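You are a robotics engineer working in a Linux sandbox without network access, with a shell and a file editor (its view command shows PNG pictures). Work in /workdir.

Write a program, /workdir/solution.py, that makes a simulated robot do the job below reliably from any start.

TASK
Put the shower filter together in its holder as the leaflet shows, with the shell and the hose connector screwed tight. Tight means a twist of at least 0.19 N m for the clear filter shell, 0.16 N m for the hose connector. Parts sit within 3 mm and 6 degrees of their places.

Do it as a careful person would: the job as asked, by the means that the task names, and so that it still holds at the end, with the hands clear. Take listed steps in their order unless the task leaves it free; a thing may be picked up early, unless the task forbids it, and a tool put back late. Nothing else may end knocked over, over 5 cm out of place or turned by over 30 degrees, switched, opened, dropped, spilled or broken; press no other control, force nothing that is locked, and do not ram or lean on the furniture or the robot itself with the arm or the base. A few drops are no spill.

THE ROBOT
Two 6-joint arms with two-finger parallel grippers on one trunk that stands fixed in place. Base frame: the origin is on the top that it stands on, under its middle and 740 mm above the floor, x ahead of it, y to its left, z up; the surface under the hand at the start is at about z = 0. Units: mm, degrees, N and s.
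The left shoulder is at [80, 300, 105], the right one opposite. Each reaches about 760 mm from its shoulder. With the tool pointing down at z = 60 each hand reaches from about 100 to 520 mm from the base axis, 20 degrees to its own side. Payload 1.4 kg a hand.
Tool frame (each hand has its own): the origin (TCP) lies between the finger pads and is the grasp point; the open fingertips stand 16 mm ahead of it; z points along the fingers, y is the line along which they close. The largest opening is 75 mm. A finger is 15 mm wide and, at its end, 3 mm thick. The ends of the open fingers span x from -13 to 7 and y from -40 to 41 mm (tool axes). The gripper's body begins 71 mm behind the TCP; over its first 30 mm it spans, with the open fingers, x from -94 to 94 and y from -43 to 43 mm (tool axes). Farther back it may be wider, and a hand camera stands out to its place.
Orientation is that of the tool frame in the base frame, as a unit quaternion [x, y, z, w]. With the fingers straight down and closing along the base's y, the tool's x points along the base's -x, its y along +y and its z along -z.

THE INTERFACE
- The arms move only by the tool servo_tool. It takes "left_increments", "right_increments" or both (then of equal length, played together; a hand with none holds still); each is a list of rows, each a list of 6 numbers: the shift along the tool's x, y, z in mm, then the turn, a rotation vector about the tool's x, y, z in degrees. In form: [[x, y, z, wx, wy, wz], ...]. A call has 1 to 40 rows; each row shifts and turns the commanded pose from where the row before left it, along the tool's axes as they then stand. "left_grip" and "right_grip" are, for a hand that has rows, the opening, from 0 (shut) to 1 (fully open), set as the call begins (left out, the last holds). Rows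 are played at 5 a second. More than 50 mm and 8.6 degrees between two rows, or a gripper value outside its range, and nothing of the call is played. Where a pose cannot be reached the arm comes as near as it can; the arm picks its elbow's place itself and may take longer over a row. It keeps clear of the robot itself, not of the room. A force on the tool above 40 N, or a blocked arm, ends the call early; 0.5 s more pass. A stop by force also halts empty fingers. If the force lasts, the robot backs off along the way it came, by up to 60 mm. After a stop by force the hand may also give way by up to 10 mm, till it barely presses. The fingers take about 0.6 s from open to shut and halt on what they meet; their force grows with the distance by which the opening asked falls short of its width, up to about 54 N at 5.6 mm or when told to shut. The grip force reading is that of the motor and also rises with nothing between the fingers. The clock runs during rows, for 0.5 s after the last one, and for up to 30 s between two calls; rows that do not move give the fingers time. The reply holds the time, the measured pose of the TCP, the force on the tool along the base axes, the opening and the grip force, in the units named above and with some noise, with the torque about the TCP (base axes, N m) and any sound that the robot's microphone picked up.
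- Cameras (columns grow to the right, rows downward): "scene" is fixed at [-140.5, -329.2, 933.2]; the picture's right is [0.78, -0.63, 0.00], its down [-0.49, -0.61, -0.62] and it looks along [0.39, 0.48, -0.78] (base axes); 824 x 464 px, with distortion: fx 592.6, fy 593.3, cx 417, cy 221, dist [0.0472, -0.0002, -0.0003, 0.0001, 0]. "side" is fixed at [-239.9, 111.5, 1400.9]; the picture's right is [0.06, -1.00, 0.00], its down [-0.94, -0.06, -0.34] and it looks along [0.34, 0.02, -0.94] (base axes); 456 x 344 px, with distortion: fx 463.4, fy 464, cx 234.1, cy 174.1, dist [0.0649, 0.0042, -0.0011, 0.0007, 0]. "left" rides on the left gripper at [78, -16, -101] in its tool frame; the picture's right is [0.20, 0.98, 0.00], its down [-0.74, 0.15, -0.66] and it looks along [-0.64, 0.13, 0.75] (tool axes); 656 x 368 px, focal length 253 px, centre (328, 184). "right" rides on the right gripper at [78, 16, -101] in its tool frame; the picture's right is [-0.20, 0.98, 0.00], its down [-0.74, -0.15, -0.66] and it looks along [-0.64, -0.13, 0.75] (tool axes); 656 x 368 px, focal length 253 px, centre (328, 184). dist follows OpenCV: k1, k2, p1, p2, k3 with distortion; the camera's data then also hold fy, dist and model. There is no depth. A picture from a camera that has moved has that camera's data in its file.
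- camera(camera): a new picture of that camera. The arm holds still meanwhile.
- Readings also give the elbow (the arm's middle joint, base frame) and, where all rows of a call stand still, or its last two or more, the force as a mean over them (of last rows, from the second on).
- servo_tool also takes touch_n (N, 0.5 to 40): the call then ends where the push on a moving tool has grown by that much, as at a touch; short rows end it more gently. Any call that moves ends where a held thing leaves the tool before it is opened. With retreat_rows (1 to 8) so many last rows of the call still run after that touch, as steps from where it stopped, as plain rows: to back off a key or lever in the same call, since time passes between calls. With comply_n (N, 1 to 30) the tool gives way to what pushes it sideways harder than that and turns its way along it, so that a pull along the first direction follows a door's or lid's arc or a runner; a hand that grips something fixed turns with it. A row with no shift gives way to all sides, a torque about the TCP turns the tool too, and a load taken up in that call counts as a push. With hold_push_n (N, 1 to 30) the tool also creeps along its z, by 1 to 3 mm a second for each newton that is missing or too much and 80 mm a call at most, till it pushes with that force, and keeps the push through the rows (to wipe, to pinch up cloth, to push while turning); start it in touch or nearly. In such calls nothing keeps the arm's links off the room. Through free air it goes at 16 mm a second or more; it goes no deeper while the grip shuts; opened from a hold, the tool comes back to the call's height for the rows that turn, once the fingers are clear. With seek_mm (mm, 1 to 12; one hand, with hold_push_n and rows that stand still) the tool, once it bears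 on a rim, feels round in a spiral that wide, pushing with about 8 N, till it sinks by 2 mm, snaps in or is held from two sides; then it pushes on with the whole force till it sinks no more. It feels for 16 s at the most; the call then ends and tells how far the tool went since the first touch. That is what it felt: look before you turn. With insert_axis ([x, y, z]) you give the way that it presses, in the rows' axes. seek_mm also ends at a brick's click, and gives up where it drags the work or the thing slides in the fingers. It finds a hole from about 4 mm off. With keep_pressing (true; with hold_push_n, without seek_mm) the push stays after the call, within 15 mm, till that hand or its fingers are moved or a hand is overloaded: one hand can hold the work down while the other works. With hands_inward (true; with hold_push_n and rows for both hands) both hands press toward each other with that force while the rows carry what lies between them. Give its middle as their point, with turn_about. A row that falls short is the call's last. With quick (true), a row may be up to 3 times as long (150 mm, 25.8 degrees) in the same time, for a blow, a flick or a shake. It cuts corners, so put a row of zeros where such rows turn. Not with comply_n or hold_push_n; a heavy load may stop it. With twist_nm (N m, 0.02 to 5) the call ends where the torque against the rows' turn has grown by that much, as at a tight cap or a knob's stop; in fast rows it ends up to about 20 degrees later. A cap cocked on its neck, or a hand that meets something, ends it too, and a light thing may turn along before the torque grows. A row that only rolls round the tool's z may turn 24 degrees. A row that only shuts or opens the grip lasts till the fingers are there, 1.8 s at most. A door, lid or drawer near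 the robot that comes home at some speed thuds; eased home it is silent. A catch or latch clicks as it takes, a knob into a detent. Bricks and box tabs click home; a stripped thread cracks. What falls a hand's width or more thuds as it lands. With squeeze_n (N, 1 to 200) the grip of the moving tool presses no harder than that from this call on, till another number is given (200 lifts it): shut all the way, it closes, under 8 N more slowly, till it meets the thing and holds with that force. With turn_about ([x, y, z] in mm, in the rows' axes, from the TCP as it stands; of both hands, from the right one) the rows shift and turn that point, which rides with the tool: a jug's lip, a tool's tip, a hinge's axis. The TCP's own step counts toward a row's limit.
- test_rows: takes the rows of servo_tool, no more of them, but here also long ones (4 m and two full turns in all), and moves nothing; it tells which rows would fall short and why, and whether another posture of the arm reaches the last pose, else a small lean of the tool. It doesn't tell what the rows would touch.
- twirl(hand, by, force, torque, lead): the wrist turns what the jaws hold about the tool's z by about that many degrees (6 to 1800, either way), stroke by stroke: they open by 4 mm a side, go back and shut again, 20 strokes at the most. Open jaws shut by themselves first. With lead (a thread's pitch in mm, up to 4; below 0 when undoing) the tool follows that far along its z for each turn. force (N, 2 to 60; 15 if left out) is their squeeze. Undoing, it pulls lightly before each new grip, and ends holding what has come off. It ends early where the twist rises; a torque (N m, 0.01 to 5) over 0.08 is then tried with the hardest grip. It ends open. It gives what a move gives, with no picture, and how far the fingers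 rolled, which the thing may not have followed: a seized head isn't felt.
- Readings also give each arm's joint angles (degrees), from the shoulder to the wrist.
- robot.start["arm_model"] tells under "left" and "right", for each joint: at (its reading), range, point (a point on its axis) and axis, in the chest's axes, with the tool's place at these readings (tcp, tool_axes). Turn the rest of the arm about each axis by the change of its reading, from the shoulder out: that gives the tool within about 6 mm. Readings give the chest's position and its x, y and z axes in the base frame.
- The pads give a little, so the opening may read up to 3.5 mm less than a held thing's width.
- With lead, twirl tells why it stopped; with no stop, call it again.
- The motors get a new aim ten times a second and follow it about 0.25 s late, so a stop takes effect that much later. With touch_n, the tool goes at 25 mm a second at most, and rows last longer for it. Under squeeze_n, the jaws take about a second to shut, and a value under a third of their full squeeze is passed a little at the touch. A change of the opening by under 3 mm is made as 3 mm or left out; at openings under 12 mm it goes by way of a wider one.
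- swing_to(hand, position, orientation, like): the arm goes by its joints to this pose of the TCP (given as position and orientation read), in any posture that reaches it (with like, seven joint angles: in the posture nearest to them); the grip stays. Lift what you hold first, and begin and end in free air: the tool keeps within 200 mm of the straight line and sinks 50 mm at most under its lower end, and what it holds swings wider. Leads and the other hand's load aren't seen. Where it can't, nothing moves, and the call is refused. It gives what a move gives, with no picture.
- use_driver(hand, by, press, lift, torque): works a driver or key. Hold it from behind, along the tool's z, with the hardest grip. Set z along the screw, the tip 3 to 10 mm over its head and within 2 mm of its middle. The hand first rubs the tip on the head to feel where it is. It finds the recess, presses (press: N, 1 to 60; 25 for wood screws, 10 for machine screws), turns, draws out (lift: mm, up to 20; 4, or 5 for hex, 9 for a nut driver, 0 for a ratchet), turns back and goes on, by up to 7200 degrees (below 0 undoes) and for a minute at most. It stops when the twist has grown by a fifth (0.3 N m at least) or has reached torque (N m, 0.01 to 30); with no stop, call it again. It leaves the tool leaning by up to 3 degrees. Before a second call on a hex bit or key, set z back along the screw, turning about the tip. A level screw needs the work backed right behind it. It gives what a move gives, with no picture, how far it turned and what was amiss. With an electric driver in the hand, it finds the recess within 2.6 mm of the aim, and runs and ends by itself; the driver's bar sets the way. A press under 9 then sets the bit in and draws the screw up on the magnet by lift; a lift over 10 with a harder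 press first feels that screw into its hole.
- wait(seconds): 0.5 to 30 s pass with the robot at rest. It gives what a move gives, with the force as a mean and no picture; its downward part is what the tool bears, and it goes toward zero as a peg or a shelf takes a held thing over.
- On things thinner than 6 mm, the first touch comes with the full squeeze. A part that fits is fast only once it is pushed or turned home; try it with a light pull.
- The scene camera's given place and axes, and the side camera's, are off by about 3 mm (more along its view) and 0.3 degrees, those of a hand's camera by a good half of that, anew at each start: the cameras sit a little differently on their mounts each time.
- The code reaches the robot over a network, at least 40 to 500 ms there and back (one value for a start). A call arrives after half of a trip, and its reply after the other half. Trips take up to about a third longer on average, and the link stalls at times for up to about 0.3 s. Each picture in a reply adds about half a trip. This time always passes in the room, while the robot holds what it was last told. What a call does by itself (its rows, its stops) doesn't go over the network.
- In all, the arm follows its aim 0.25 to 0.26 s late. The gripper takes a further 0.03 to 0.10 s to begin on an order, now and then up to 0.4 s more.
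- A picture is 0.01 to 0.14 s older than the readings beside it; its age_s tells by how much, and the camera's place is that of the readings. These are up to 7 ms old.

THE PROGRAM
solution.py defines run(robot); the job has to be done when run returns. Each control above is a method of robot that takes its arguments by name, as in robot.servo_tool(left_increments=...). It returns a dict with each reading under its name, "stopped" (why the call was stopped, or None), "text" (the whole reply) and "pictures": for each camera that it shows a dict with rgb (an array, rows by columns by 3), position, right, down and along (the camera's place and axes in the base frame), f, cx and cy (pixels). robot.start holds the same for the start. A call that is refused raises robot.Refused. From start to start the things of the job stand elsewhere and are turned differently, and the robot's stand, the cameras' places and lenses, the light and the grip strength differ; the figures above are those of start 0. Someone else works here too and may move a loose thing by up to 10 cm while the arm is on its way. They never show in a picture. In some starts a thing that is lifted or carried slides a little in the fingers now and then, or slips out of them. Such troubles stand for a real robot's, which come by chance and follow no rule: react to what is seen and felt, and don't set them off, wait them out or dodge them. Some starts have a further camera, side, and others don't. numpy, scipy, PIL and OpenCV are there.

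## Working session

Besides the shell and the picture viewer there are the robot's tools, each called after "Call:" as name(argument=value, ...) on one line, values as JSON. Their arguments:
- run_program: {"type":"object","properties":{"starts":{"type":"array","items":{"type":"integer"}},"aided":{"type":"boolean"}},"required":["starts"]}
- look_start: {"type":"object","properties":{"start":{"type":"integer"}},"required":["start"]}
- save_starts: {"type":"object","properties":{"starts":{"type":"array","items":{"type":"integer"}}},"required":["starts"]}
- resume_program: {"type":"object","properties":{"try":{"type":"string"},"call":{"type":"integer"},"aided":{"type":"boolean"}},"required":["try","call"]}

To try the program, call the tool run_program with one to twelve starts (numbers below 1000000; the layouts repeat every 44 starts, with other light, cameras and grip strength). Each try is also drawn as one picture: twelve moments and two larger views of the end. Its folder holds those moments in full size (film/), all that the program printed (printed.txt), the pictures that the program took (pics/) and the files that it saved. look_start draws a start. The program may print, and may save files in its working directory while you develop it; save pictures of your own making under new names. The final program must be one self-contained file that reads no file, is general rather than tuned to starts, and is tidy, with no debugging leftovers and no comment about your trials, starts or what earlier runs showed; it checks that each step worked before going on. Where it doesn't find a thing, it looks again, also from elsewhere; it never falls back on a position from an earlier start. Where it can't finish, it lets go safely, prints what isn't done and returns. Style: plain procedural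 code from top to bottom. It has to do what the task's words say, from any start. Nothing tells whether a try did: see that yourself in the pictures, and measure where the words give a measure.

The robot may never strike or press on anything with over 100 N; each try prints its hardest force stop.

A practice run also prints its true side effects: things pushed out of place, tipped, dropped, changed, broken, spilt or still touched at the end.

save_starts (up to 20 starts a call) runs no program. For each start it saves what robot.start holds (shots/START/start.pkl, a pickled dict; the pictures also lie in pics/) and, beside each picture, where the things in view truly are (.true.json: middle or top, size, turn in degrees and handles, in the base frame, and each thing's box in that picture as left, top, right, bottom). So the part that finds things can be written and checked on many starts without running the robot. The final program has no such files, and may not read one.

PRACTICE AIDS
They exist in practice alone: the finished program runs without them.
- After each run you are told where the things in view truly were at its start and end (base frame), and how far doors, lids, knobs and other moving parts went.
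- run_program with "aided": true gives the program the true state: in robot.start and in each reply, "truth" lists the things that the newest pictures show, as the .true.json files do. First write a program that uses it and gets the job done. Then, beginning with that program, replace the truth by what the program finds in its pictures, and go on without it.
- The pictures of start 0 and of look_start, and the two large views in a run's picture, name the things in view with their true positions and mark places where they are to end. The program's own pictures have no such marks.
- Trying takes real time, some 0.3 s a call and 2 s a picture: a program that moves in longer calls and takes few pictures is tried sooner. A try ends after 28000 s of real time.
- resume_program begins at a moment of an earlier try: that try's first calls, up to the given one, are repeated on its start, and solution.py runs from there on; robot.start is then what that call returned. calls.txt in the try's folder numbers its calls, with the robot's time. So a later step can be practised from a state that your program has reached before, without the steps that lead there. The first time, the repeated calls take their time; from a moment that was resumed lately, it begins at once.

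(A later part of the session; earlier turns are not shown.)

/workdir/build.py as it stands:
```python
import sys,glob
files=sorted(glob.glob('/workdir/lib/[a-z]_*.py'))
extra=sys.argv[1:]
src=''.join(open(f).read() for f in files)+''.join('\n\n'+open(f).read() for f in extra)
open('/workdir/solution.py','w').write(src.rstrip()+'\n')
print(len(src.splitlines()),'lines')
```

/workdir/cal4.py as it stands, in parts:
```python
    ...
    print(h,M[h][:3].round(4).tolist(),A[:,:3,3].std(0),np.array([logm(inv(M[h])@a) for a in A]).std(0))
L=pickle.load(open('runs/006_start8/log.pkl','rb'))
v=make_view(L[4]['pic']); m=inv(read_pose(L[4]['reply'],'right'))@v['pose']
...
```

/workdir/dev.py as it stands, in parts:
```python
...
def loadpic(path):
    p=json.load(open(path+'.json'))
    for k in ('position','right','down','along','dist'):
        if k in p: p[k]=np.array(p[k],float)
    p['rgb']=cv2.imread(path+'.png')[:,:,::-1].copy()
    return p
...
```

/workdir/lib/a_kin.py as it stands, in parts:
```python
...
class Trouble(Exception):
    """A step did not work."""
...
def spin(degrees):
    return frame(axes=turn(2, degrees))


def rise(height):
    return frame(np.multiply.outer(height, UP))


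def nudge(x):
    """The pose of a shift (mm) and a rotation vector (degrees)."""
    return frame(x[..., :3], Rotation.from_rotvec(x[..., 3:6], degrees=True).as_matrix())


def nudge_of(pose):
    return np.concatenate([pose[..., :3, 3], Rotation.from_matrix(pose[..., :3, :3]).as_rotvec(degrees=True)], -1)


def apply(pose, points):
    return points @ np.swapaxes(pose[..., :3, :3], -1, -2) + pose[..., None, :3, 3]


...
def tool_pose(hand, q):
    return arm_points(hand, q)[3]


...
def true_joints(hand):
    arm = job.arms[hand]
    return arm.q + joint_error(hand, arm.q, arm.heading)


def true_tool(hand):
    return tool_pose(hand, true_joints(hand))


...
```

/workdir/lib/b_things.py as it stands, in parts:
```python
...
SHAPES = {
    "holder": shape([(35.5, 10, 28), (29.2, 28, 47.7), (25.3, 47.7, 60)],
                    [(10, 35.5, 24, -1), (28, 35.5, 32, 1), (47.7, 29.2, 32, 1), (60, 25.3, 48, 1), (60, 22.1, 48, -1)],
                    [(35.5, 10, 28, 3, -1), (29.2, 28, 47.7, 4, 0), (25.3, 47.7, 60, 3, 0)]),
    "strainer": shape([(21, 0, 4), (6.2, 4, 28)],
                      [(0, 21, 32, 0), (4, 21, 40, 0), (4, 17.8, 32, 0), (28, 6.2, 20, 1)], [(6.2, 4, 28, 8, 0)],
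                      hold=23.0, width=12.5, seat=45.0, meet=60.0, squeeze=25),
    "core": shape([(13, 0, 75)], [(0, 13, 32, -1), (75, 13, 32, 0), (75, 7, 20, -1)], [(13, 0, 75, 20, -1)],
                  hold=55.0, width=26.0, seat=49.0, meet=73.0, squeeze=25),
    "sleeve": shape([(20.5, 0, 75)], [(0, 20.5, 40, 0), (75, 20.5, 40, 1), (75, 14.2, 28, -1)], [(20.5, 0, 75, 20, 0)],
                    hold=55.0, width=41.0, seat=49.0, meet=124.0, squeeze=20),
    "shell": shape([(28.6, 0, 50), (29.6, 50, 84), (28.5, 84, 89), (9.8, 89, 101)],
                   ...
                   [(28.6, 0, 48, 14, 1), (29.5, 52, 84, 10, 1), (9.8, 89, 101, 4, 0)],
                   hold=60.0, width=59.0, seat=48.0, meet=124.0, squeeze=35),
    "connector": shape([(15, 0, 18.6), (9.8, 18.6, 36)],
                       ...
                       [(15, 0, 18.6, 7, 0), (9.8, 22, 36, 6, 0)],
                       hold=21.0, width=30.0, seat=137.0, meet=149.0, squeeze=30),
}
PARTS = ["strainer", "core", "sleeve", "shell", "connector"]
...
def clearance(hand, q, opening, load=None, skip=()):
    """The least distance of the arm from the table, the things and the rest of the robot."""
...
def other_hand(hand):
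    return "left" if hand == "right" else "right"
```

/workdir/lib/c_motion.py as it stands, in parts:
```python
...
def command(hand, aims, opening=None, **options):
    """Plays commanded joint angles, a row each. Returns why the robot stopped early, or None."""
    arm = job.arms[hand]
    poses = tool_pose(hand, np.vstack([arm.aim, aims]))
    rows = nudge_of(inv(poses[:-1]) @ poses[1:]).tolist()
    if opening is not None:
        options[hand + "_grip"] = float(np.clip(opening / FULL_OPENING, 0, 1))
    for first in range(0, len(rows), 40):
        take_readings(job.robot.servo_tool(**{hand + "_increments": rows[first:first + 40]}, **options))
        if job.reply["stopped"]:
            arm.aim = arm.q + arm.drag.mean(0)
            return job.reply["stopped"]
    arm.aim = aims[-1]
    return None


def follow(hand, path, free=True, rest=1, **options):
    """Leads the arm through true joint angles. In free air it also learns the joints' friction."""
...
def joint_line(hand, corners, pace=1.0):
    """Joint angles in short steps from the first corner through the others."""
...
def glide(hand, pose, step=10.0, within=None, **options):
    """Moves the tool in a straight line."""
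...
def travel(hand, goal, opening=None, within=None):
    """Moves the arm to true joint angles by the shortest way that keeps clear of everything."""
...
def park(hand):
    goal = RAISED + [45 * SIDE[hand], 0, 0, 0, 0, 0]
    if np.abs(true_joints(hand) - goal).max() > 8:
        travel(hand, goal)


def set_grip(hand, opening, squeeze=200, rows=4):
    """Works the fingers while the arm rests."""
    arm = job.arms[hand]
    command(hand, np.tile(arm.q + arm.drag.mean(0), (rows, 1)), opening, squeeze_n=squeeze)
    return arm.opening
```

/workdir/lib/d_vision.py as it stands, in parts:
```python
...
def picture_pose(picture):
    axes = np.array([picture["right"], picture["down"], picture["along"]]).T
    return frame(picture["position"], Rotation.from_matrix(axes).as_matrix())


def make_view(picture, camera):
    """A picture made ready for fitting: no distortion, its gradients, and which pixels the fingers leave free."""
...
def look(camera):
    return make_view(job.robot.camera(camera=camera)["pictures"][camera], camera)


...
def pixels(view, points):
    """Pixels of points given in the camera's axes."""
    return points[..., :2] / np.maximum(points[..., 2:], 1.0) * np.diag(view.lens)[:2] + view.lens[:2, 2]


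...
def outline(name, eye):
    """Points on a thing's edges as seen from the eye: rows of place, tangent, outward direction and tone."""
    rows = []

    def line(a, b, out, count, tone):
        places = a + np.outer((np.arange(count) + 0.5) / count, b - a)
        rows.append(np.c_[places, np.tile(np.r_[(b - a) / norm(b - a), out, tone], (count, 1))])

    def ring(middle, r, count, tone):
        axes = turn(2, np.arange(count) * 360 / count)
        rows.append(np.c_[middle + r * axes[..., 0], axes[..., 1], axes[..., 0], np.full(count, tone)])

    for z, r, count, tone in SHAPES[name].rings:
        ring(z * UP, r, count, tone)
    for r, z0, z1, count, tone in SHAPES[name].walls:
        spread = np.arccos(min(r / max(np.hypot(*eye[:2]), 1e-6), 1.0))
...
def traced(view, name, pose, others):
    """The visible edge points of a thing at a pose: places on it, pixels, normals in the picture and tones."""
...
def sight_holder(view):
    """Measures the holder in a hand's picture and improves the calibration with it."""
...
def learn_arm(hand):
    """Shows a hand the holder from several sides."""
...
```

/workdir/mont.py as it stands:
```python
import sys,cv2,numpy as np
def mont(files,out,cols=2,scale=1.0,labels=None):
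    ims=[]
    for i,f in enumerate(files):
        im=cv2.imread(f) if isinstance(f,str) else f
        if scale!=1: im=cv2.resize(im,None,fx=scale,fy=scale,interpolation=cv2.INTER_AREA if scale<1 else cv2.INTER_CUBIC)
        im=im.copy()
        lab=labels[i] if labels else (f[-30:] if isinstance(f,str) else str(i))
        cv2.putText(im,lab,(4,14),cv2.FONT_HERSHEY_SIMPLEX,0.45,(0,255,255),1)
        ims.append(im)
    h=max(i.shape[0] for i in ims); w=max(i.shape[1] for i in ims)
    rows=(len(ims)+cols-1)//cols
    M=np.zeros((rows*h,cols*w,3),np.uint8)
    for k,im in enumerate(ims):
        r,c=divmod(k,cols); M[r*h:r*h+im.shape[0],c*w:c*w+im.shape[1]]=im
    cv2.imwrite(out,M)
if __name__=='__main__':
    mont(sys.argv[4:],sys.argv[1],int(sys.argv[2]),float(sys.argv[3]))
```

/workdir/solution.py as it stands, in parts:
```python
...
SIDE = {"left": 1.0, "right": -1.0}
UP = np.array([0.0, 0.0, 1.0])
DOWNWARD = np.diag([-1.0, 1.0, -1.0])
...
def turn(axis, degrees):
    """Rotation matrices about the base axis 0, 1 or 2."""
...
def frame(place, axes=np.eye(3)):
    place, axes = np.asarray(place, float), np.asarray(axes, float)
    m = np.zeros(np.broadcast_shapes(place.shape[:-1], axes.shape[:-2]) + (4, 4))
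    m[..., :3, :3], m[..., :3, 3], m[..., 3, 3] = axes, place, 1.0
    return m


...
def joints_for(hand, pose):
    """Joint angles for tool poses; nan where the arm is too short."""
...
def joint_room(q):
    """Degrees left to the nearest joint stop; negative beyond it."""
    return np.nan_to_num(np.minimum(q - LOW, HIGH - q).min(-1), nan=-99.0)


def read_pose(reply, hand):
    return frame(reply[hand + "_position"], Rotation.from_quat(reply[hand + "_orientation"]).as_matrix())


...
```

```bash
cd /workdir/lib && python3 - <<'E'
s=open('b_things.py').read()
s=s.replace("hold=23.0, width=12.5, seat=45.0, meet=60.0, squeeze=25","hold=18.0, width=12.5, seat=45.0, gates=[(60.0, \"holder\")], squeeze=25")
s=s.replace("hold=55.0, width=26.0, seat=49.0, meet=73.0, squeeze=25","hold=50.0, width=26.0, seat=49.0, gates=[(73.0, \"strainer\")], squeeze=25")
s=s.replace("hold=55.0, width=41.0, seat=49.0, meet=124.0, squeeze=20","hold=48.0, width=41.0, seat=49.0, gates=[(124.0, \"core\"), (60.0, \"holder\")], squeeze=20")
s=s.replace("hold=60.0, width=59.0, seat=48.0, meet=124.0, squeeze=35","hold=58.0, width=59.0, seat=48.0, gates=[(124.0, \"sleeve\"), (60.0, \"holder\")], squeeze=35")
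s=s.replace("hold=21.0, width=30.0, seat=137.0, meet=149.0, squeeze=30","hold=14.5, width=30.0, seat=137.0, gates=[(149.0, \"shell\")], squeeze=30")
open('b_things.py','w').write(s)
E
cat > f_job.py <<'E'
# ---------------------------------------------------------------- planning a grip

PAD_MIDDLE = np.array([-3.0, 0.0, 8.0])
TILTS = np.array([-70, -60, -50, -40, -30, -20, -10, 0, 10, 15, 20, 25, 30, 40, 50, 60, 70, 80])
AROUND = np.arange(0, 360, 10)
STANDOFF = 50.0


def grip_on(name, tilt, hold=None):
    """The tool's pose on a part, leaning by so many degrees from the part's axis."""
    hold = SHAPES[name].hold if hold is None else hold
    return frame(hold * UP, turn(1, -tilt) @ DOWNWARD) @ frame(-PAD_MIDDLE)


def open_for(name):
    return min(SHAPES[name].width + 18, FULL_OPENING)


def awkwardness(hand, poses, opening, skip):
    """The cost of each run of tool poses (runs by poses): near joint stops, near things, or twisted."""
    q = joints_for(hand, poses)
    room = joint_room(hand, q).min(1)
    cost = np.full(len(poses), np.inf)
    fit = room > 2.5
    if fit.any():
        gap = clearance(hand, q[fit], opening, skip=skip).min(1)
        cost[fit] = (1.5 * np.maximum(10 - room[fit], 0) + 0.3 * np.maximum(14 - gap, 0) ** 2 + np.where(gap < 1, np.inf, 0)
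                     + 0.08 * np.abs(q[fit, -1, 4]) + 0.04 * np.abs(q[fit, -1, 5]))
    return cost


def ways_to_take(hand, name, grip):
    """Tool poses round a loose part for this grip, and their costs."""
    poses = job.things[name] @ spin(AROUND) @ grip
    runs = np.stack([poses @ frame([0, 0, -STANDOFF]), rise(20.0) @ poses, poses], 1)
    cost = awkwardness(hand, runs, open_for(name), (name, "table"))
    lowest = clearance(hand, joints_for(hand, poses), open_for(name), skip=job.things)
    return poses, cost + 150 * np.abs(poses[:, 2, 1]) + np.where(lowest < 2.5, np.inf, 0) + 2 * np.maximum(6 - lowest, 0)


def ways_to_seat(hand, name, grip):
    """Tool poses round the holder with the part at its seat, and their costs."""
    part = SHAPES[name]
    poses = job.things["holder"] @ rise(part.seat) @ spin(AROUND) @ grip
    runs = rise(np.linspace(part.gates[0][0] - part.seat + 16, 0, 3)) @ poses[:, None]
    return poses, awkwardness(hand, runs, open_for(name), ["holder"] + job.seated)


def plan_grip(name):
    """The hand, its grip on the part and the tool's pose that serve best to take the part and seat it."""
    best, least = None, np.inf
    for hand in job.hands:
        for tilt in TILTS:
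            grip = grip_on(name, tilt)
            cost = ways_to_seat(hand, name, grip)[1].min() + 0.4 * abs(tilt)
            if cost < least:
                poses, costs = ways_to_take(hand, name, grip)
                if cost + costs.min() < least:
                    best, least = (hand, grip, poses[costs.argmin()]), cost + costs.min()
    return best


# ---------------------------------------------------------------- taking a part

def upright(pose):
    return pose[2, 2] > 0.9


def table_spread(pose, across):
    """How far a part on the table may be from its expected pose."""
    return [across, across, 0.8, 0.3, 0.3, 0.01] if upright(pose) else [0.8, across, across, across, 0.4, 0.01]


def see_part(view, name, reach):
    """Measures a loose part near where it is thought to be. Returns whether it is there."""
    pose = job.things[name]
    trials = [pose] if upright(pose) else [about_middle(name, pose, angle) for angle in (-8, 0, 8)]
    fit = locate(view, name, pose, table_spread(pose, 15), reach, trials)
    if fit.support < 0.2:
        return False
    job.things[name] = fit.pose
    return True


def about_middle(name, pose, angle):
    middle = frame(pose[:3, 3] + pose[:3, 2] * SHAPES[name].height / 2)
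    return middle @ spin(angle) @ inv(middle) @ pose


def see_load(view, reach):
    """Measures how the part sits in the fingers. Returns whether it is there."""
    arm = job.arms[view.camera]
    name, held = arm.load
    tool = view.pose @ inv(arm.mount @ nudge(arm.errors[3]))
    pivot = tool @ frame(PAD_MIDDLE)
    trials = [pivot @ frame(axes=turn(1, angle)) @ inv(pivot) @ tool @ held for angle in (-10, 0, 10)]
    fit = locate(view, name, tool @ held, [3, 1.5, 1.5, 0.7, 3, 0.01], reach, trials)
    if fit.support < 0.2:
        return False
    arm.load = name, inv(tool) @ fit.pose
    return True


def take(name):
    """Picks a part up. Returns the hand that holds it."""
    part = SHAPES[name]
    for _ in range(6):
        plan = plan_grip(name)
        if plan is None:
            raise Trouble("no hand reaches the " + name)
        hand, grip, pose = plan
        arm, on_part, before = job.arms[hand], inv(job.things[name]) @ pose, job.things[name]
        park(other_hand(hand))
        travel(hand, joints_for(hand, pose @ frame([0, 0, -STANDOFF])), open_for(name), within=1.5)
        if not see_part(look(hand), name, 25):
            find(name)
            continue
        pose = job.things[name] @ on_part
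        if norm(job.things[name][:3, 3] - before[:3, 3]) > 8:
            continue
        glide(hand, pose @ frame([0, 0, 8 - STANDOFF]))
        glide(hand, pose, within=0.7)
        width = set_grip(hand, 0, part.squeeze, rows=7)
        held = inv(true_tool(hand)) @ job.things[name]
        held[1, 3] -= (held @ rise(part.hold))[1, 3]
        if not part.width - 5 < width < part.width + 3:
            set_grip(hand, open_for(name))
            glide(hand, pose @ frame([0, 0, -STANDOFF]))
            continue
        arm.load = name, held
        del job.things[name]
        glide(hand, rise(20.0) @ pose)
        see_load(look(hand), 12)
        return hand
    raise Trouble("could not take the " + name)


# ---------------------------------------------------------------- seating a part

def load_pose(hand):
    return true_tool(hand) @ job.arms[hand].load[1]


def tool_for(hand, place):
    """The tool's pose that holds the load upright with its foot at this place, turned as it is now."""
    now = load_pose(hand)
    return frame(place, turn(2, np.degrees(np.arctan2(-now[0, 1], now[1, 1])))) @ inv(job.arms[hand].load[1])


def line_up(hand, height, onto):
    """Brings the load's foot just over the top of what it goes onto. Returns that top's place."""
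    for _ in range(4):
        view = look(hand)
        sight_holder(view)
        if not see_load(view, 14):
            raise Trouble("lost")
        top = job.things["holder"] @ rise(height)
        if onto != "holder":
            expected = job.things["holder"] @ rise(height - SHAPES[onto].height)
            others = dict(job.things, **{job.arms[hand].load[0]: load_pose(hand)})
            fit = locate(view, onto, expected, [1.2, 1.2, 0.5, 0.2, 0.2, 0.01], 4, others=others)
            if fit.support > 0.2:
                top = fit.pose @ rise(SHAPES[onto].height)
        top = top[:3, 3]
        off = load_pose(hand)[:3, 3] - top
        print("   off", off.round(2), "tilt", np.degrees(load_pose(hand)[:2, 2]).round(1))
        if norm(off[:2]) < 0.5 and off[2] < 9:
            break
        glide(hand, tool_for(hand, top + 5 * UP), within=0.3)
    return top


def lower(hand, place, step):
    """Lowers the load in steps toward a place. Returns how far its foot stays above it."""
    start = load_pose(hand)[:3, 3]
    steps = int((start[2] - place[2]) / step) + 1
    for goal in np.linspace(start, place, steps + 1)[1:]:
        glide(hand, tool_for(hand, goal), step=4.0, free=False)
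        print("   low", (load_pose(hand)[:3, 3] - goal).round(1), round(goal[2], 1), job.reply[hand + "_contact_force"])
        if load_pose(hand)[2, 3] - goal[2] > 5:
            break
    return load_pose(hand)[2, 3] - place[2]


def seat(hand):
    arm = job.arms[hand]
    name, part = arm.load[0], SHAPES[arm.load[0]]
    poses, costs = ways_to_seat(hand, name, inv(arm.load[1]))
    if not np.isfinite(costs.min()):
        raise Trouble("cannot reach the holder with the " + name)
    travel(hand, joints_for(hand, rise(part.gates[0][0] - part.seat + 16) @ poses[costs.argmin()]), within=1.0)
    centre = job.things["holder"][:3, 3]
    for number, (height, onto) in enumerate(part.gates):
        if number:
            lower(hand, centre + (height + 6) * UP, 15.0)
        top = line_up(hand, height, onto)
        lower(hand, top - 8 * UP, 3.0)
    lower(hand, centre + (part.seat - 10) * UP, 3.0)
    job.things[name] = job.things["holder"] @ rise(load_pose(hand)[2, 3])
    job.seated.append(name)


def let_go(hand):
    arm = job.arms[hand]
    name, arm.load = arm.load[0], None
    set_grip(hand, SHAPES[name].width + (8 if name == "strainer" else 16))
    tool = true_tool(hand)
    ways = [rise(30.0) @ tool, tool @ frame([0, 0, -30])]
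    glide(hand, max(ways, key=lambda pose: min(joint_room(hand, joints_for(hand, pose)), 5)))


def prepare(robot):
    job.robot, job.things, job.seated, job.margin = robot, {}, [], 22.0
    job.unknowns, job.arms, job.hands = np.zeros(51), {}, list(SIDE)
    for hand in SIDE:
        pose = read_pose(robot.start, hand)
        q = joints_for(hand, pose)
        job.arms[hand] = SimpleNamespace(q=q, aim=q, heading=np.zeros(6), drag=USUAL_DRAG.copy(), load=None,
                                         opening=robot.start[hand + "_grip_width"], errors=USUAL_ERRORS.copy(),
                                         mount=inv(pose) @ picture_pose(robot.start["pictures"][hand]), sightings=[])


def raise_arms():
    for hand in SIDE:
        start = true_joints(hand)
        follow(hand, joint_line(hand, [start, np.array([0, 5, -10, -15, 0, 0]), RAISED + [45 * SIDE[hand], 0, 0, 0, 0, 0]]))


E
mkdir -p ../devp; cat > ../devp/hook.py <<'E'
import pickle, time, sys, os, traceback
np.set_printoptions(precision=2, suppress=True, linewidth=200)
LOG = open('log.txt', 'w')
_print = print
def print(*a):
    _print('%6.1f' % (job.reply['time'] if hasattr(job, 'reply') else 0), *a, file=LOG); LOG.flush()
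    if a and isinstance(a[0], str) and not a[0].startswith(' '): _print(*a)
REC = []; FITS = []; NPIC = [0]
class Wrap:
    def __init__(s, r): s.r = r; s.start = r.start; s.Refused = r.Refused
    def __getattr__(s, k):
        def f(**kw):
            out = getattr(s.r, k)(**kw)
            REC.append((k, kw, {a: b for a, b in out.items() if a != 'pictures'}))
            if k == 'camera':
                NPIC[0] = len(REC)
                for t in out.get('truth', []): TRUTH[t['name']] = t
            if out.get('stopped') or 'ound' in out.get('text', '') or 'hear' in out.get('text', ''): print('  REPLY', len(REC), out.get('stopped'), [l for l in out['text'].split('\n') if not l.startswith(('left_', 'right_', 'chest', 'time'))])
            return out
        return f
TRUTH = {}
def overlay(view, name, poses, others, size=330):
    uvs = [traced(view, name, p, others)[1] for p in poses]
    al = np.vstack(uvs + [pixels(view, apply(inv(view.pose) @ poses[-1], np.zeros((1, 3)))).clip(0, 300)][:0 if len(uvs[-1]) else 1])
    h, w = view.free.shape
    if not len(al): al = np.array([[0, 0], [w, h]])
    lo = np.maximum(al.min(0) - 12, 0).astype(int); hi = np.minimum(al.max(0) + 12, [w, h]).astype(int)
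    sc = size / max(hi - lo)
    im = cv2.resize(np.ascontiguousarray(view.rgb[lo[1]:hi[1], lo[0]:hi[0], ::-1]), None, fx=sc, fy=sc, interpolation=cv2.INTER_CUBIC)
    for k, uv in enumerate(uvs):
        for p in (uv - lo + .5) * sc - .5: cv2.circle(im, (int(round(p[0])), int(round(p[1]))), 1, (0, 0, 255) if k == len(uvs) - 1 else (0, 255, 0), -1)
    return im
_locate = locate
def locate(view, name, expected, spread, reach, trials=None, others=None):
    fit = _locate(view, name, expected, spread, reach, trials, others)
    oth = dict(job.things if others is None else others)
    FITS.append(dict(pic=NPIC[0], name=name, camera=view.camera, vpose=view.pose, free=np.packbits(view.free), expected=expected, spread=spread, reach=reach, trials=trials, others=oth, pose=fit.pose, support=fit.support, caller=sys._getframe(1).f_code.co_name))
    print('  fit', len(FITS) - 1, 'pic', NPIC[0], view.camera, FITS[-1]['caller'], name, 'sup %.2f' % fit.support, fit.points, nudge_of(inv(expected) @ fit.pose).round(1), 'at', fit.pose[:3, 3].round(1))
    return fit
def dump():
    pickle.dump(dict(rec=REC, fits=FITS), open('log.pkl', 'wb'))
NAMES = {'filter strainer': 'strainer', 'carbon core': 'core', 'pleated sleeve': 'sleeve', 'clear filter shell': 'shell', 'hose connector': 'connector'}
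def truepose(t):
    if t['name'] == 'leaflet': return frame([*t['centre'][:2], 0], turn(2, t['yaw'] + 90))
    if t['tilt'] < 5: return frame([*t['centre'][:2], 0])
    R = turn(2, t['yaw'] + 180) @ turn(1, 90)
    return frame(np.array(t['centre']) - R[:, 2] * SHAPES[NAMES[t['name']]].height / 2, R)
E
cat > ../devp/exp4.py <<'E'
HOLD={(288,506):(245,140),(263,100):(250,-15),(389,248):(303,-20),(159,37):(305,40)}
def find(name):
    for c in ('scene','side'): job.robot.camera(camera=c)
    for n,t in TRUTH.items():
        if NAMES.get(n)==name: job.things[name]=truepose(t); print(' found',name,t)
def stroke_test(hand):
    pass
def run(robot):
    robot=Wrap(robot)
    prepare(robot)
    try:
        raise_arms()
        for t in robot.start['truth']: TRUTH[t['name']]=t
        for c in ('scene','side'): job.robot.camera(camera=c)
        for n,t in TRUTH.items(): job.things[NAMES.get(n,n)]=truepose(t)
        c=TRUTH['clear filter shell']['centre']
        job.holder_guess=job.things['holder']=frame([*HOLD[(round(c[0]),round(c[1]))],0])
        for hand in SIDE:
            learn_arm(hand); park(hand)
            print(' errors',hand,job.arms[hand].errors.round(2).tolist(),job.things['holder'][:3,3])
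        for name in PARTS[:4]:
            hand=take(name); print('took',name,hand,job.arms[hand].opening,nudge_of(job.arms[hand].load[1]))
            seat(hand); print('seated',name,load_pose(hand)[:3,3])
            if name=='shell': break
            let_go(hand)
            look(hand); print(' truth',[t for n,t in TRUTH.items() if NAMES.get(n)==name])
        job.robot.camera(camera='side'); print(' truth',TRUTH['clear filter shell'])
    except Exception: print(traceback.format_exc()[-1200:])
    dump()
E
cd ..; python3 build.py devp/hook.py devp/exp4.py; python3 -c "
import solution"
```

```text
978 lines
```

Call:
run_program(starts=[8], aided=true)

```text
start 8: the program ran to its end; ended at 19 s after 9 calls; force stops 0; side effects: none; picture: runs/007_start8/film.png
truly, at the start (base frame, mm): filter strainer middle [295.0, -396.0, 14.0], turned -29.0 degrees; carbon core middle [374.0, 81.0, 38.0], turned 138.0 degrees; pleated sleeve middle [204.0, -239.0, 38.0], turned -4.0 degrees; clear filter shell middle [389.0, 248.0, 29.0], turned 23.0 degrees; hose connector middle [408.0, -192.0, 18.0], turned 169.0 degrees; leaflet middle [606.0, 23.0, 133.0], turned -100.0 degrees
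truly, at the end (base frame, mm): filter strainer middle [295.0, -396.0, 14.0], turned -29.0 degrees; carbon core middle [374.0, 81.0, 38.0], turned 138.0 degrees; pleated sleeve middle [204.0, -239.0, 38.0], turned -4.0 degrees; clear filter shell middle [389.0, 248.0, 29.0], turned 23.0 degrees; hose connector middle [408.0, -192.0, 18.0], turned 169.0 degrees; leaflet middle [606.0, 23.0, 133.0], turned -100.0 degrees
Traceback (most recent call last):
  File "solution.py", line 968, in run
    learn_arm(hand); park(hand)
    ~~~~~~~~~^^^^^^
  File "solution.py", line 666, in learn_arm
    travel(hand, q)
    ~~~~~~^^^^^^^^^
  File "solution.py", line 370, in travel
    stopped = follow(hand, best, rest=2, opening=opening)
  File "solution.py", line 295, in follow
    stopped = command(hand, aims, **options)
  File "solution.py", line 276, in command
    take_readings(job.robot.servo_tool(**{hand + "_increments": rows[first:first + 40]}, **options))
                  ~~~~~~~~~~~~~~~~~~~~^^^^^^^^^^^^^^^^^^^^^^^^^^^^^^^^^^^^^^^^^^^^^^^^^^^^^^^^^^^^^
  File "solution.py", line 913, in f
    out = getattr(s.r, k)(**kw)
Refused: row 1 steps farther than a row can; nothing moved
```

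```bash
cd /workdir && python3 - <<'E'
s=open('lib/c_motion.py').read()
s=s.replace("""    poses = tool_pose(hand, np.vstack([arm.aim, aims]))
    rows = nudge_of(inv(poses[:-1]) @ poses[1:]).tolist()
""","""    rows = []
    for a, b in zip([arm.aim, *aims], aims):
        step = nudge_of(inv(tool_pose(hand, a)) @ tool_pose(hand, b))
        poses = tool_pose(hand, np.linspace(a, b, int(max(norm(step[:3]) / 48, norm(step[3:]) / 8.3)) + 2))
        rows += nudge_of(inv(poses[:-1]) @ poses[1:]).tolist()
""")
open('lib/c_motion.py','w').write(s)
E
python3 build.py devp/hook.py devp/exp4.py
```

```text
981 lines
```

Call:
run_program(starts=[8], aided=true)

```text
start 8: the program ran to its end; ended at 273 s after 214 calls; force stops 0; side effects: none; picture: runs/008_start8/film.png
truly, at the start (base frame, mm): filter strainer middle [295.0, -396.0, 14.0], turned -29.0 degrees; carbon core middle [374.0, 81.0, 38.0], turned 138.0 degrees; pleated sleeve middle [204.0, -239.0, 38.0], turned -4.0 degrees; clear filter shell middle [389.0, 248.0, 29.0], turned 23.0 degrees; hose connector middle [408.0, -192.0, 18.0], turned 169.0 degrees; leaflet middle [606.0, 23.0, 133.0], turned -100.0 degrees
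truly, at the end (base frame, mm): carbon core middle [302.0, -9.0, 93.0], turned 139.0 degrees; pleated sleeve middle [302.0, -8.0, 93.0], turned 57.0 degrees; clear filter shell middle [389.0, 248.0, 29.0], turned 23.0 degrees; hose connector middle [408.0, -192.0, 18.0], turned 169.0 degrees; leaflet middle [606.0, 23.0, 133.0], turned -100.0 degrees
took strainer right 11.5 [   0.02   -0.48   26.38  -29.34 -165.65    1.86]
seated strainer [312.56  -8.73  49.76]
took core right 25.2 [  12.67   -0.89   53.37   67.72 -146.12  -11.72]
seated core [314.95  -6.71  51.57]
took sleeve right 39.6 [   8.38   -0.51   55.76  -13.36 -163.85    2.62]
seated sleeve [313.79  -6.43  53.58]
Traceback (most recent call last):
  File "solution.py", line 974, in run
    hand=take(name); print('took',name,hand,job.arms[hand].opening,nudge_of(job.arms[hand].load[1]))
  File "solution.py", line 808, in take
    raise Trouble("could not take the " + name)
<run_path>.Trouble: could not take the shell
```

```bash
cd /workdir && cut -c1-190 runs/008_start8/log.txt | head -150
```

```text
  14.0   fit 0 pic 6 left sight_holder holder sup 0.48 254 [ 6.8 13.9 -0.6  0.9 -0.3 -0.2] at [309.8  -6.1  -0.6]
  18.2   fit 1 pic 8 left sight_holder holder sup 0.37 304 [-2.7 -1.6  0.5 -0.2  0.3 -0.4] at [302.1 -17.5   0.5]
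  22.3   fit 2 pic 10 left sight_holder holder sup 0.37 266 [-2.  -0.2 -0.3  0.1  0.3 -0.1] at [302.6 -16.1  -0.3]
  26.2   fit 3 pic 12 left sight_holder holder sup 0.37 293 [-0.9  0.  -0.1 -0.2 -0.1 -0.2] at [303.4 -16.   -0.1]
  33.5  errors left [[-0.56, 0.32, -0.2, -0.83, -0.45, 0.78], [-0.0, 0.27, -0.22, 0.84, -0.06, 0.0], [-0.08, -0.1, -0.02, -0.05, -0.02, -0.12], [-1.44, -0.21, -1.48, 0.04, -0.09, -0.01]] [30
  39.0   fit 4 pic 15 right sight_holder holder sup 0.43 270 [ -0.7 -14.2   5.2  -2.6   0.7   1.6] at [303.1 -30.1   5.2]
  43.2   fit 5 pic 17 right sight_holder holder sup 0.37 293 [ 2.2  5.7 -0.6 -0.4  0.2  0.4] at [310.6  -6.6  -0.6]
  47.6   fit 6 pic 19 right sight_holder holder sup 0.35 262 [-1.   0.6  1.3 -0.2  0.5  0.2] at [310.3  -9.6   1.3]
  51.6   fit 7 pic 21 right sight_holder holder sup 0.38 303 [-1.  -0.1  0.6  0.2  0.7  0.2] at [311.9  -9.1   0.6]
  59.1  errors right [[0.11, -0.15, 1.05, -3.86, 1.04, -0.57], [-0.0, 0.27, -0.12, 0.82, -0.01, -0.01], [-0.13, -0.03, -0.05, -0.07, 0.01, -0.09], [-0.88, 0.81, 3.2, 0.01, -0.11, -0.05]] [31
  65.5   fit 8 pic 27 right see_part strainer sup 0.36 114 [ 7.3  2.7 -0.7  0.   0.   0. ] at [ 302.3 -393.3   -0.7]
  72.4   fit 9 pic 32 right see_load strainer sup 0.49 66 [ 0.7 -0.7 -0.7 -0.1  1.8 -0. ] at [ 302.1 -394.7   17.9]
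  72.4 took strainer right 11.5 [   0.02   -0.48   26.38  -29.34 -165.65    1.86]
  83.4   fit 10 pic 37 right sight_holder holder sup 0.34 228 [-1.5  0.6  0.2 -0.2  0.2  0.1] at [311.8  -7.5   0.2]
  83.4   fit 11 pic 37 right see_load strainer sup 0.45 66 [-0.2 -0.2 -0.5  0.   0.4  0. ] at [313.2  -8.3  75.6]
  83.4    off [ 0.27 -0.31 15.6 ] tilt [0.  0.4]
  90.4   fit 12 pic 44 right sight_holder holder sup 0.35 220 [-0.5 -0.3 -0.  -0.   0.2 -0.2] at [313.   -8.6  -0. ]
  90.4   fit 13 pic 44 right see_load strainer sup 0.46 66 [-0.1  0.  -0.3 -0.1 -0.7 -0. ] at [313.9  -8.1  64.8]
  90.4    off [ 1.12 -0.32  4.76] tilt [-0.5 -0.6]
  97.2   fit 14 pic 51 right sight_holder holder sup 0.38 218 [-0.3  0.3  0.1 -0.1  0.   0.1] at [313.2  -7.9   0.1]
  97.2   fit 15 pic 51 right see_load strainer sup 0.45 66 [ 0.1 -0.   0.1 -0.1 -0.3  0. ] at [313.2  -7.7  63.2]
  97.2    off [0.21 0.43 3.25] tilt [-0.1 -0.2]
  98.7    low [-0.5 -0.8 -1. ] 60.4 [-0.7, 0.2, 0.2]
  99.9    low [0.1 0.1 0.7] 57.6 [0.5, 1.4, 0.7]
 100.9    low [-1.1 -0.6 -0.5] 54.8 [1.1, 1.2, 0.2]
 102.0    low [-1.3 -0.8 -1.1] 52.0 [0.0, -0.8, 0.6]
 103.0    low [-0.   0.   2.3] 48.2 [2.1, 1.4, 3.1]
 104.3    low [-0.3 -0.   4.3] 45.6 [-0.3, 1.0, 9.6]
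 105.6    low [-0.3 -0.2  6.8] 42.9 [0.5, 2.0, 11.1]
 105.6 seated strainer [312.56  -8.73  49.76]
 108.5  truth [{'name': 'filter strainer', 'centre': [301.0, -10.0, 64.0], 'size': [42.0, 42.0, 28.0], 'yaw': 42.0, 'tilt': 0, 'foot_top_z': [50.0, 78.0]}]
 116.6   fit 16 pic 68 right see_part core sup 0.33 109 [11.7  5.5 -1.2  0.2 -0.1  0. ] at [385.7  86.5  -1.2]
 121.7   fit 17 pic 73 right see_part core sup 0.44 109 [ 0.4 -1.4 -1.8  0.1 -0.2  0. ] at [386.2  85.1  -3. ]
 133.7   fit 18 pic 83 right see_load core sup 0.52 67 [ 1.1 -0.3 -0.1 -0.1  0.3  0. ] at [387.5  84.   19.3]
 133.7 took core right 25.2 [  12.67   -0.89   53.37   67.72 -146.12  -11.72]
 141.0   fit 19 pic 88 right sight_holder holder sup 0.33 224 [-0.3 -0.5 -0.4  0.   0.1 -0.2] at [313.4  -8.6  -0.4]
 141.0   fit 20 pic 88 right see_load core sup 0.47 66 [-0.5 -0.7 -0.2  0.1 -0.2  0. ] at [312.6  -8.7  89.8]
 141.0   fit 21 pic 88 right line_up strainer sup 0.35 18 [-0.1 -0.4 -0.   0.  -0.   0. ] at [313.6  -8.3  45. ]
 141.0    off [-0.09 -0.38 16.58] tilt [-0.3 -0.2]
 148.2   fit 22 pic 95 right sight_holder holder sup 0.35 220 [-0.4 -0.3 -0.1  0.   0.2 -0. ] at [313.3  -8.3  -0.1]
 148.2   fit 23 pic 95 right see_load core sup 0.53 65 [-0.1 -0.1 -0.   0.  -0.   0. ] at [313.7  -6.9  78.7]
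 148.2   fit 24 pic 95 right line_up strainer sup 0.00 0 [0. 0. 0. 0. 0. 0.] at [313.9  -7.8  45. ]
 148.2    off [0.72 0.9  5.4 ] tilt [-0.2 -0.3]
 150.8   fit 25 pic 98 right sight_holder holder sup 0.36 225 [-0.7 -0.  -0.   0.   0.2 -0.1] at [313.1  -7.9  -0. ]
 150.8   fit 26 pic 98 right see_load core sup 0.52 66 [ 0.   0.  -0.  -0.1  0.   0. ] at [313.2  -7.6  78.1]
 150.8   fit 27 pic 98 right line_up strainer sup 0.00 0 [0. 0. 0. 0. 0. 0.] at [313.9  -7.9  45. ]
 150.8    off [0.31 0.13 5.14] tilt [-0.1  0.1]
 152.3    low [-0.9 -0.7  0.1] 75.5 [1.2, 2.3, 0.7]
 153.4    low [ 0.6  0.4 -0. ] 72.9 [1.6, 2.6, 1.1]
 154.4    low [-0.7 -0.3 -0.7] 70.3 [1.2, 1.6, 0.6]
 155.5    low [ 0.1 -0.2 -2.5] 67.6 [0.1, -0.7, 0.7]
 156.5    low [ 0.2  0.4 -0.8] 65.0 [1.7, 1.7, 0.6]
 157.6    low [ 1.1  0.4 -2.2] 61.4 [-0.4, 0.5, -0.2]
 158.7    low [0.5 0.8 0.6] 58.6 [0.4, 1.3, 1.4]
 159.7    low [ 0.6  1.1 -0.1] 55.8 [1.1, 1.2, 1.7]
 160.8    low [ 0.4  1.2 -0.7] 53.0 [0.4, 0.9, 0.9]
 161.9    low [0.6 1.4 1.5] 50.2 [0.6, 0.1, 4.9]
 163.1    low [0.9 1.6 4.3] 47.4 [-0.2, 0.4, 5.4]
 164.4    low [1.2 1.3 7. ] 44.6 [1.2, -0.1, 9.3]
 164.4 seated core [314.95  -6.71  51.57]
 167.3  truth [{'name': 'carbon core', 'centre': [300.0, -10.0, 93.0], 'size': [26.0, 26.0, 75.0], 'yaw': 137.0, 'tilt': 0, 'foot_top_z': [55.0, 130.0]}]
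 172.4   fit 28 pic 116 right see_part sleeve sup 0.23 128 [ 9.1  0.6 -0.6  0.   0.1 -0. ] at [ 213.1 -238.4   -0.6]
 175.1   fit 29 pic 119 right see_part sleeve sup 0.26 128 [ 0.4  0.3 -0.2 -0.1  0.  -0. ] at [ 213.5 -238.    -0.8]
 186.9   fit 30 pic 129 right see_load sleeve sup 0.33 80 [ 4.2 -1.2 -0.5 -0.2 -4.4  0. ] at [ 218.8 -238.8   18.5]
 186.9 took sleeve right 39.6 [   8.38   -0.51   55.76  -13.36 -163.85    2.62]
 195.5   fit 31 pic 134 right sight_holder holder sup 0.41 181 [ 1.2 -2.   2.  -0.2 -0.   0.1] at [315.1  -9.9   2. ]
 195.5   fit 32 pic 134 right see_load sleeve sup 0.30 81 [-0.9 -0.1  0.3  0.1  1.4 -0. ] at [313.1  -7.8 140.7]
 195.5   fit 33 pic 134 right line_up core sup 0.54 33 [ 1.1  0.2  0.  -0.   0.  -0. ] at [314.9  -7.6  49. ]
 195.5    off [-1.19 -0.68 15.95] tilt [0.8 1.1]
 202.5   fit 34 pic 141 right sight_holder holder sup 0.42 174 [ 0.8 -1.5  1.2 -0.2  0.   0.2] at [314.6  -9.3   1.2]
 202.5   fit 35 pic 141 right see_load sleeve sup 0.34 82 [ 1.  -0.4  1.1 -0.3  0.1  0. ] at [314.9  -4.8 131.8]
 202.5   fit 36 pic 141 right line_up core sup 0.51 28 [ 1.  0.  0. -0.  0. -0.] at [314.5  -7.8  49. ]
 202.5    off [1.13 2.8  7.78] tilt [-0.6 -0.1]
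 209.3   fit 37 pic 148 right sight_holder holder sup 0.41 182 [ 0.6 -1.2  0.4 -0.1  0.1 -0. ] at [314.2  -9.    0.4]
 209.3   fit 38 pic 148 right see_load sleeve sup 0.35 83 [-0.   0.1  0.3 -0.3 -0.1  0. ] at [314.5  -6.7 129.2]
 209.3   fit 39 pic 148 right line_up core sup 0.48 26 [ 1.  -0.1  0.  -0.   0.   0. ] at [314.5  -7.9  49. ]
 209.3    off [0.84 0.88 5.27] tilt [-0.6 -0.1]
 216.2   fit 40 pic 155 right sight_holder holder sup 0.40 180 [ 0.3 -1.2  0.8 -0.1  0.1  0.1] at [313.8  -9.    0.8]
 216.2   fit 41 pic 155 right see_load sleeve sup 0.35 83 [-0.  -0.1  0.1 -0.1 -0.1 -0. ] at [314.3  -6.4 130.5]
 216.2   fit 42 pic 155 right line_up core sup 0.58 26 [ 0.8  0.2  0.  -0.   0.  -0. ] at [314.1  -7.7  49. ]
 216.2    off [1.15 1.24 6.25] tilt [-0.4 -0.3]
 224.2    low [-0.1  0.5  2.1] 126.3 [1.3, 1.5, 1.7]
 225.6    low [-0.4  0.6  0. ] 123.7 [1.1, 0.8, 1.3]
 226.6    low [-0.6 -0.1 -0.6] 121.1 [1.5, 2.0, 2.1]
 227.7    low [ 0.  -0.1 -2.8] 118.6 [0.9, 2.2, 1.6]
 228.8    low [-0.6  0.1 -2.3] 116.0 [1.9, 1.9, 2.2]
 230.5    low [-0.9  0.2 -1.7] 101.7 [2.3, 1.9, 1.2]
 231.9    low [-0.5 -0.4 -2.8] 89.8 [2.3, 1.9, 0.4]
 233.4    low [-1.  -0.1 -3.7] 77.9 [2.5, 2.3, 0.9]
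 234.9    low [-0.7  0.1 -2.4] 66.0 [2.3, 2.3, 0.8]
 234.9   fit 43 pic 171 right sight_holder holder sup 0.36 221 [ 0.7 -0.3 -0.1  0.1  0.  -0. ] at [313.9  -8.2  -0.1]
 234.9   fit 44 pic 171 right see_load sleeve sup 0.36 82 [-0.2 -0.   0.3 -0.1 -0.2 -0. ] at [312.5  -7.5  63.6]
 234.9    off [-0.27  0.03  3.81] tilt [0.4 0.4]
 236.4    low [-0.1 -0.3 -1.3] 60.9 [1.2, 1.9, 0.8]
 237.4    low [-0.7  0.5 -1.7] 57.9 [1.2, 2.3, 1.0]
 238.5    low [-0.5 -0.3 -0.5] 55.0 [1.0, 1.5, 1.7]
 239.6    low [-0.5  0.1  2.2] 52.0 [1.5, 1.2, 1.9]
 240.6    low [-0.   0.4  2.5] 51.7 [1.0, 1.6, 2.8]
 241.9    low [0.5 0.8 4.8] 49.2 [0.5, 0.8, 4.0]
 243.2    low [0.5 1.4 7. ] 46.6 [-0.5, 0.0, 4.9]
 243.2 seated sleeve [313.79  -6.43  53.58]
 246.3  truth [{'name': 'pleated sleeve', 'centre': [302.0, -8.0, 93.0], 'size': [41.0, 41.0, 75.0], 'yaw': 57.0, 'tilt': 0, 'foot_top_z': [55.0, 130.0]}]
 253.6   fit 45 pic 185 right see_part shell sup 0.17 132 [-0.1  0.4 -1.2  0.2 -0.   0. ] at [436.7 267.9  29.1]
 253.6  found shell {'name': 'clear filter shell', 'centre': [389.0, 248.0, 29.0], 'size': [59.0, 59.0, 101.0], 'yaw': 23.0, 'tilt': 90, 'foot_top_z': [0.0, 59.0]}
 256.9   fit 46 pic 190 right see_part shell sup 0.16 130 [-0.7 -2.  -3.9 -0.6 -0.2 -0. ] at [438.3 271.1  29.7]
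 256.9  found shell {'name': 'clear filter shell', 'centre': [389.0, 248.0, 29.0], 'size': [59.0, 59.0, 101.0], 'yaw': 23.0, 'tilt': 90, 'foot_top_z': [0.0, 59.0]}
 259.1   fit 47 pic 194 right see_part shell sup 0.16 131 [-0.5 -0.  -4.1 -0.3 -0.1 -0. ] at [439.2 269.4  29.5]
 259.1  found shell {'name': 'clear filter shell', 'centre': [389.0, 248.0, 29.0], 'size': [59.0, 59.0, 101.0], 'yaw': 23.0, 'tilt': 90, 'foot_top_z': [0.0, 59.0]}
 261.4   fit 48 pic 198 right see_part shell sup 0.17 131 [-0.6 -2.4 -4.1 -1.2 -0.1 -0. ] at [438.3 271.5  29.6]
 261.4  found shell {'name': 'clear filter shell', 'centre': [389.0, 248.0, 29.0], 'size': [59.0, 59.0, 101.0], 'yaw': 23.0, 'tilt': 90, 'foot_top_z': [0.0, 59.0]}
 269.2   fit 49 pic 207 right see_part shell sup 0.15 137 [-0.9  0.8 -3.3  0.2 -0.2 -0. ] at [438.8 268.3  29.9]
 269.2  found shell {'name': 'clear filter shell', 'centre': [389.0, 248.0, 29.0], 'size': [59.0, 59.0, 101.0], 'yaw': 23.0, 'tilt': 90, 'foot_top_z': [0.0, 59.0]}
 272.4   fit 50 pic 212 right see_part shell sup 0.18 132 [-0.6 -4.2 -3.8 -1.9 -0.2 -0. ] at [437.4 273.1  29.6]
 272.4  found shell {'name': 'clear filter shell', 'centre': [389.0, 248.0, 29.0], 'size': [59.0, 59.0, 101.0], 'yaw': 23.0, 'tilt': 90, 'foot_top_z': [0.0, 59.0]}
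 272.4 Traceback (most recent call last):
  File "solution.py", line 974, in run
    hand=take(name); print('took',name,hand,job.arms[hand].opening,nudge_of(job.arms[hand].load[1]))
  File "solution.py", line 808, in take
    raise Trouble("could not take the " + name)
<run_path>.Trouble: could not take the shell
```

View /workdir/runs/008_start8/film.png

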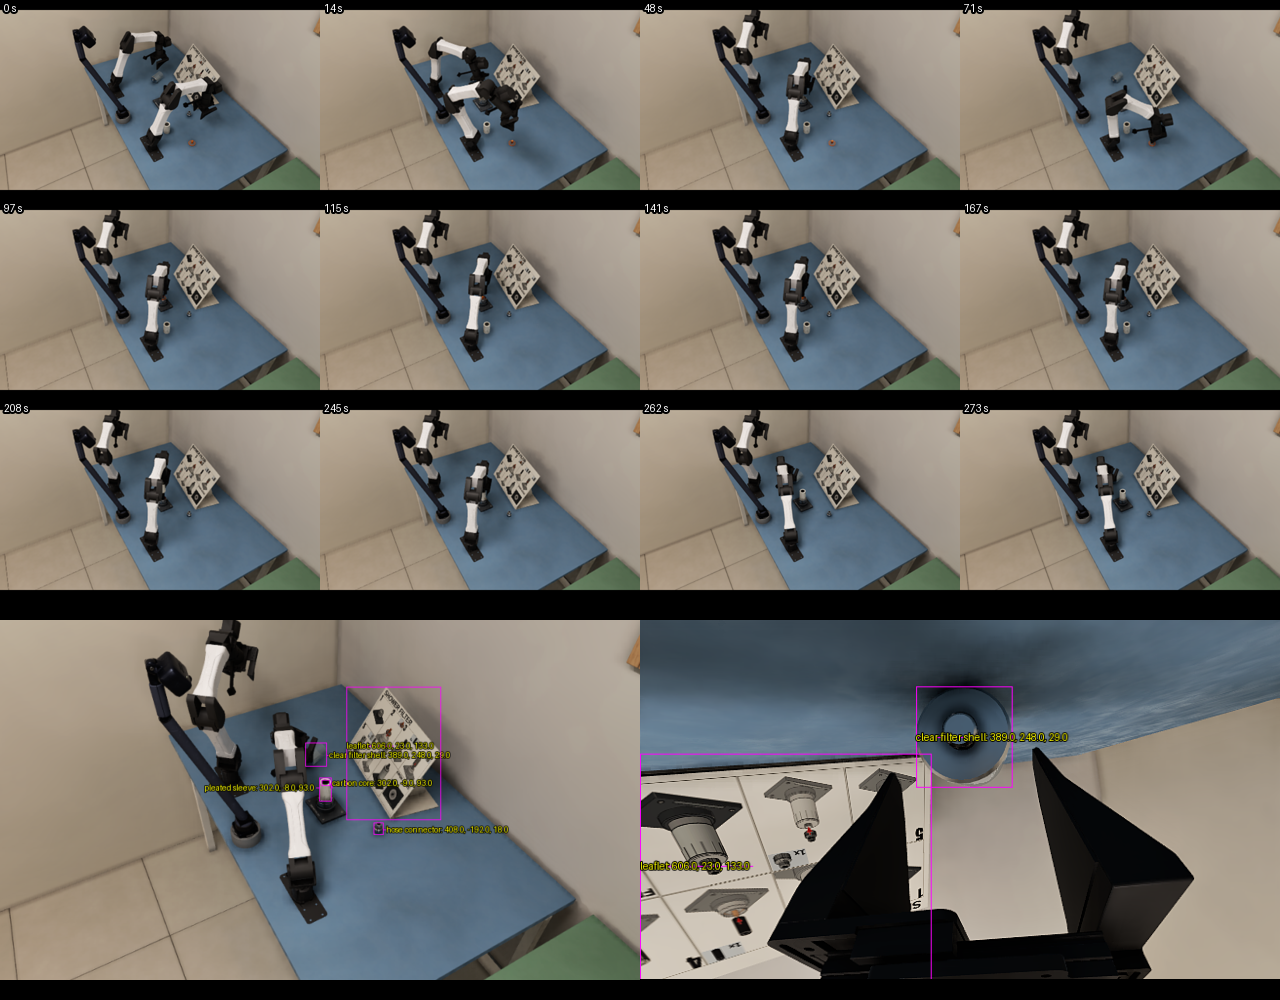

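```bash
cd /workdir && cat > env.py <<'E'
from dev import *
import glob,sys
for f in sorted(glob.glob('/workdir/lib/[a-z]_*.py')): exec(compile(open(f).read(),f,'exec'))
_h=open('/workdir/devp/hook.py').read()
exec(_h[_h.index('def overlay'):_h.index('_locate = locate')]); exec(_h[_h.index('NAMES = '):])
def rundir(r): return glob.glob(f'/workdir/runs/{r}*')[0] if not os.path.isdir(str(r)) else r
def loadrun(r):
    d=rundir(r); L=pickle.load(open(d+'/log.pkl','rb')); L['dir']=d; return L
def fitview(L,F):
    p=loadpic(f"{L['dir']}/pics/{F['pic']:03d}_{F['camera']}")
    v=make_view(p,'x'); v.camera=F['camera']; v.pose=F['vpose']; v.free=np.unpackbits(F['free'])[:v.free.size].reshape(v.free.shape)
    return v
E
cat > ov.py <<'E'
from env import *
L=loadrun(sys.argv[1]); ims=[];lab=[]
for k in map(int,sys.argv[2:]):
    F=L['fits'][k]; v=fitview(L,F)
    ims.append(overlay(v,F['name'],[F['pose']],F['others'],380)); lab.append(f"{k} {F['name']} {F['support']:.2f}")
mont(ims,'v/a.png',4,labels=lab)
E
python3 ov.py 008_start8 8 9 11 12 17 18 20 21 29 30 32 33 31 44 45 50
```

```text
Traceback (most recent call last):
  File "/workdir/ov.py", line 4, in <module>
    F=L['fits'][k]; v=fitview(L,F)
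                      ~~~~~~~^^^^^
  File "/workdir/env.py", line 10, in fitview
    p=loadpic(f"{L['dir']}/pics/{F['pic']:03d}_{F['camera']}")
  File "/workdir/dev.py", line 14, in loadpic
    p=json.load(open(path+'.json'))
                ~~~~^^^^^^^^^^^^^^
FileNotFoundError: [Errno 2] No such file or directory: '/workdir/runs/008_start8/pics/032_right.json'
```

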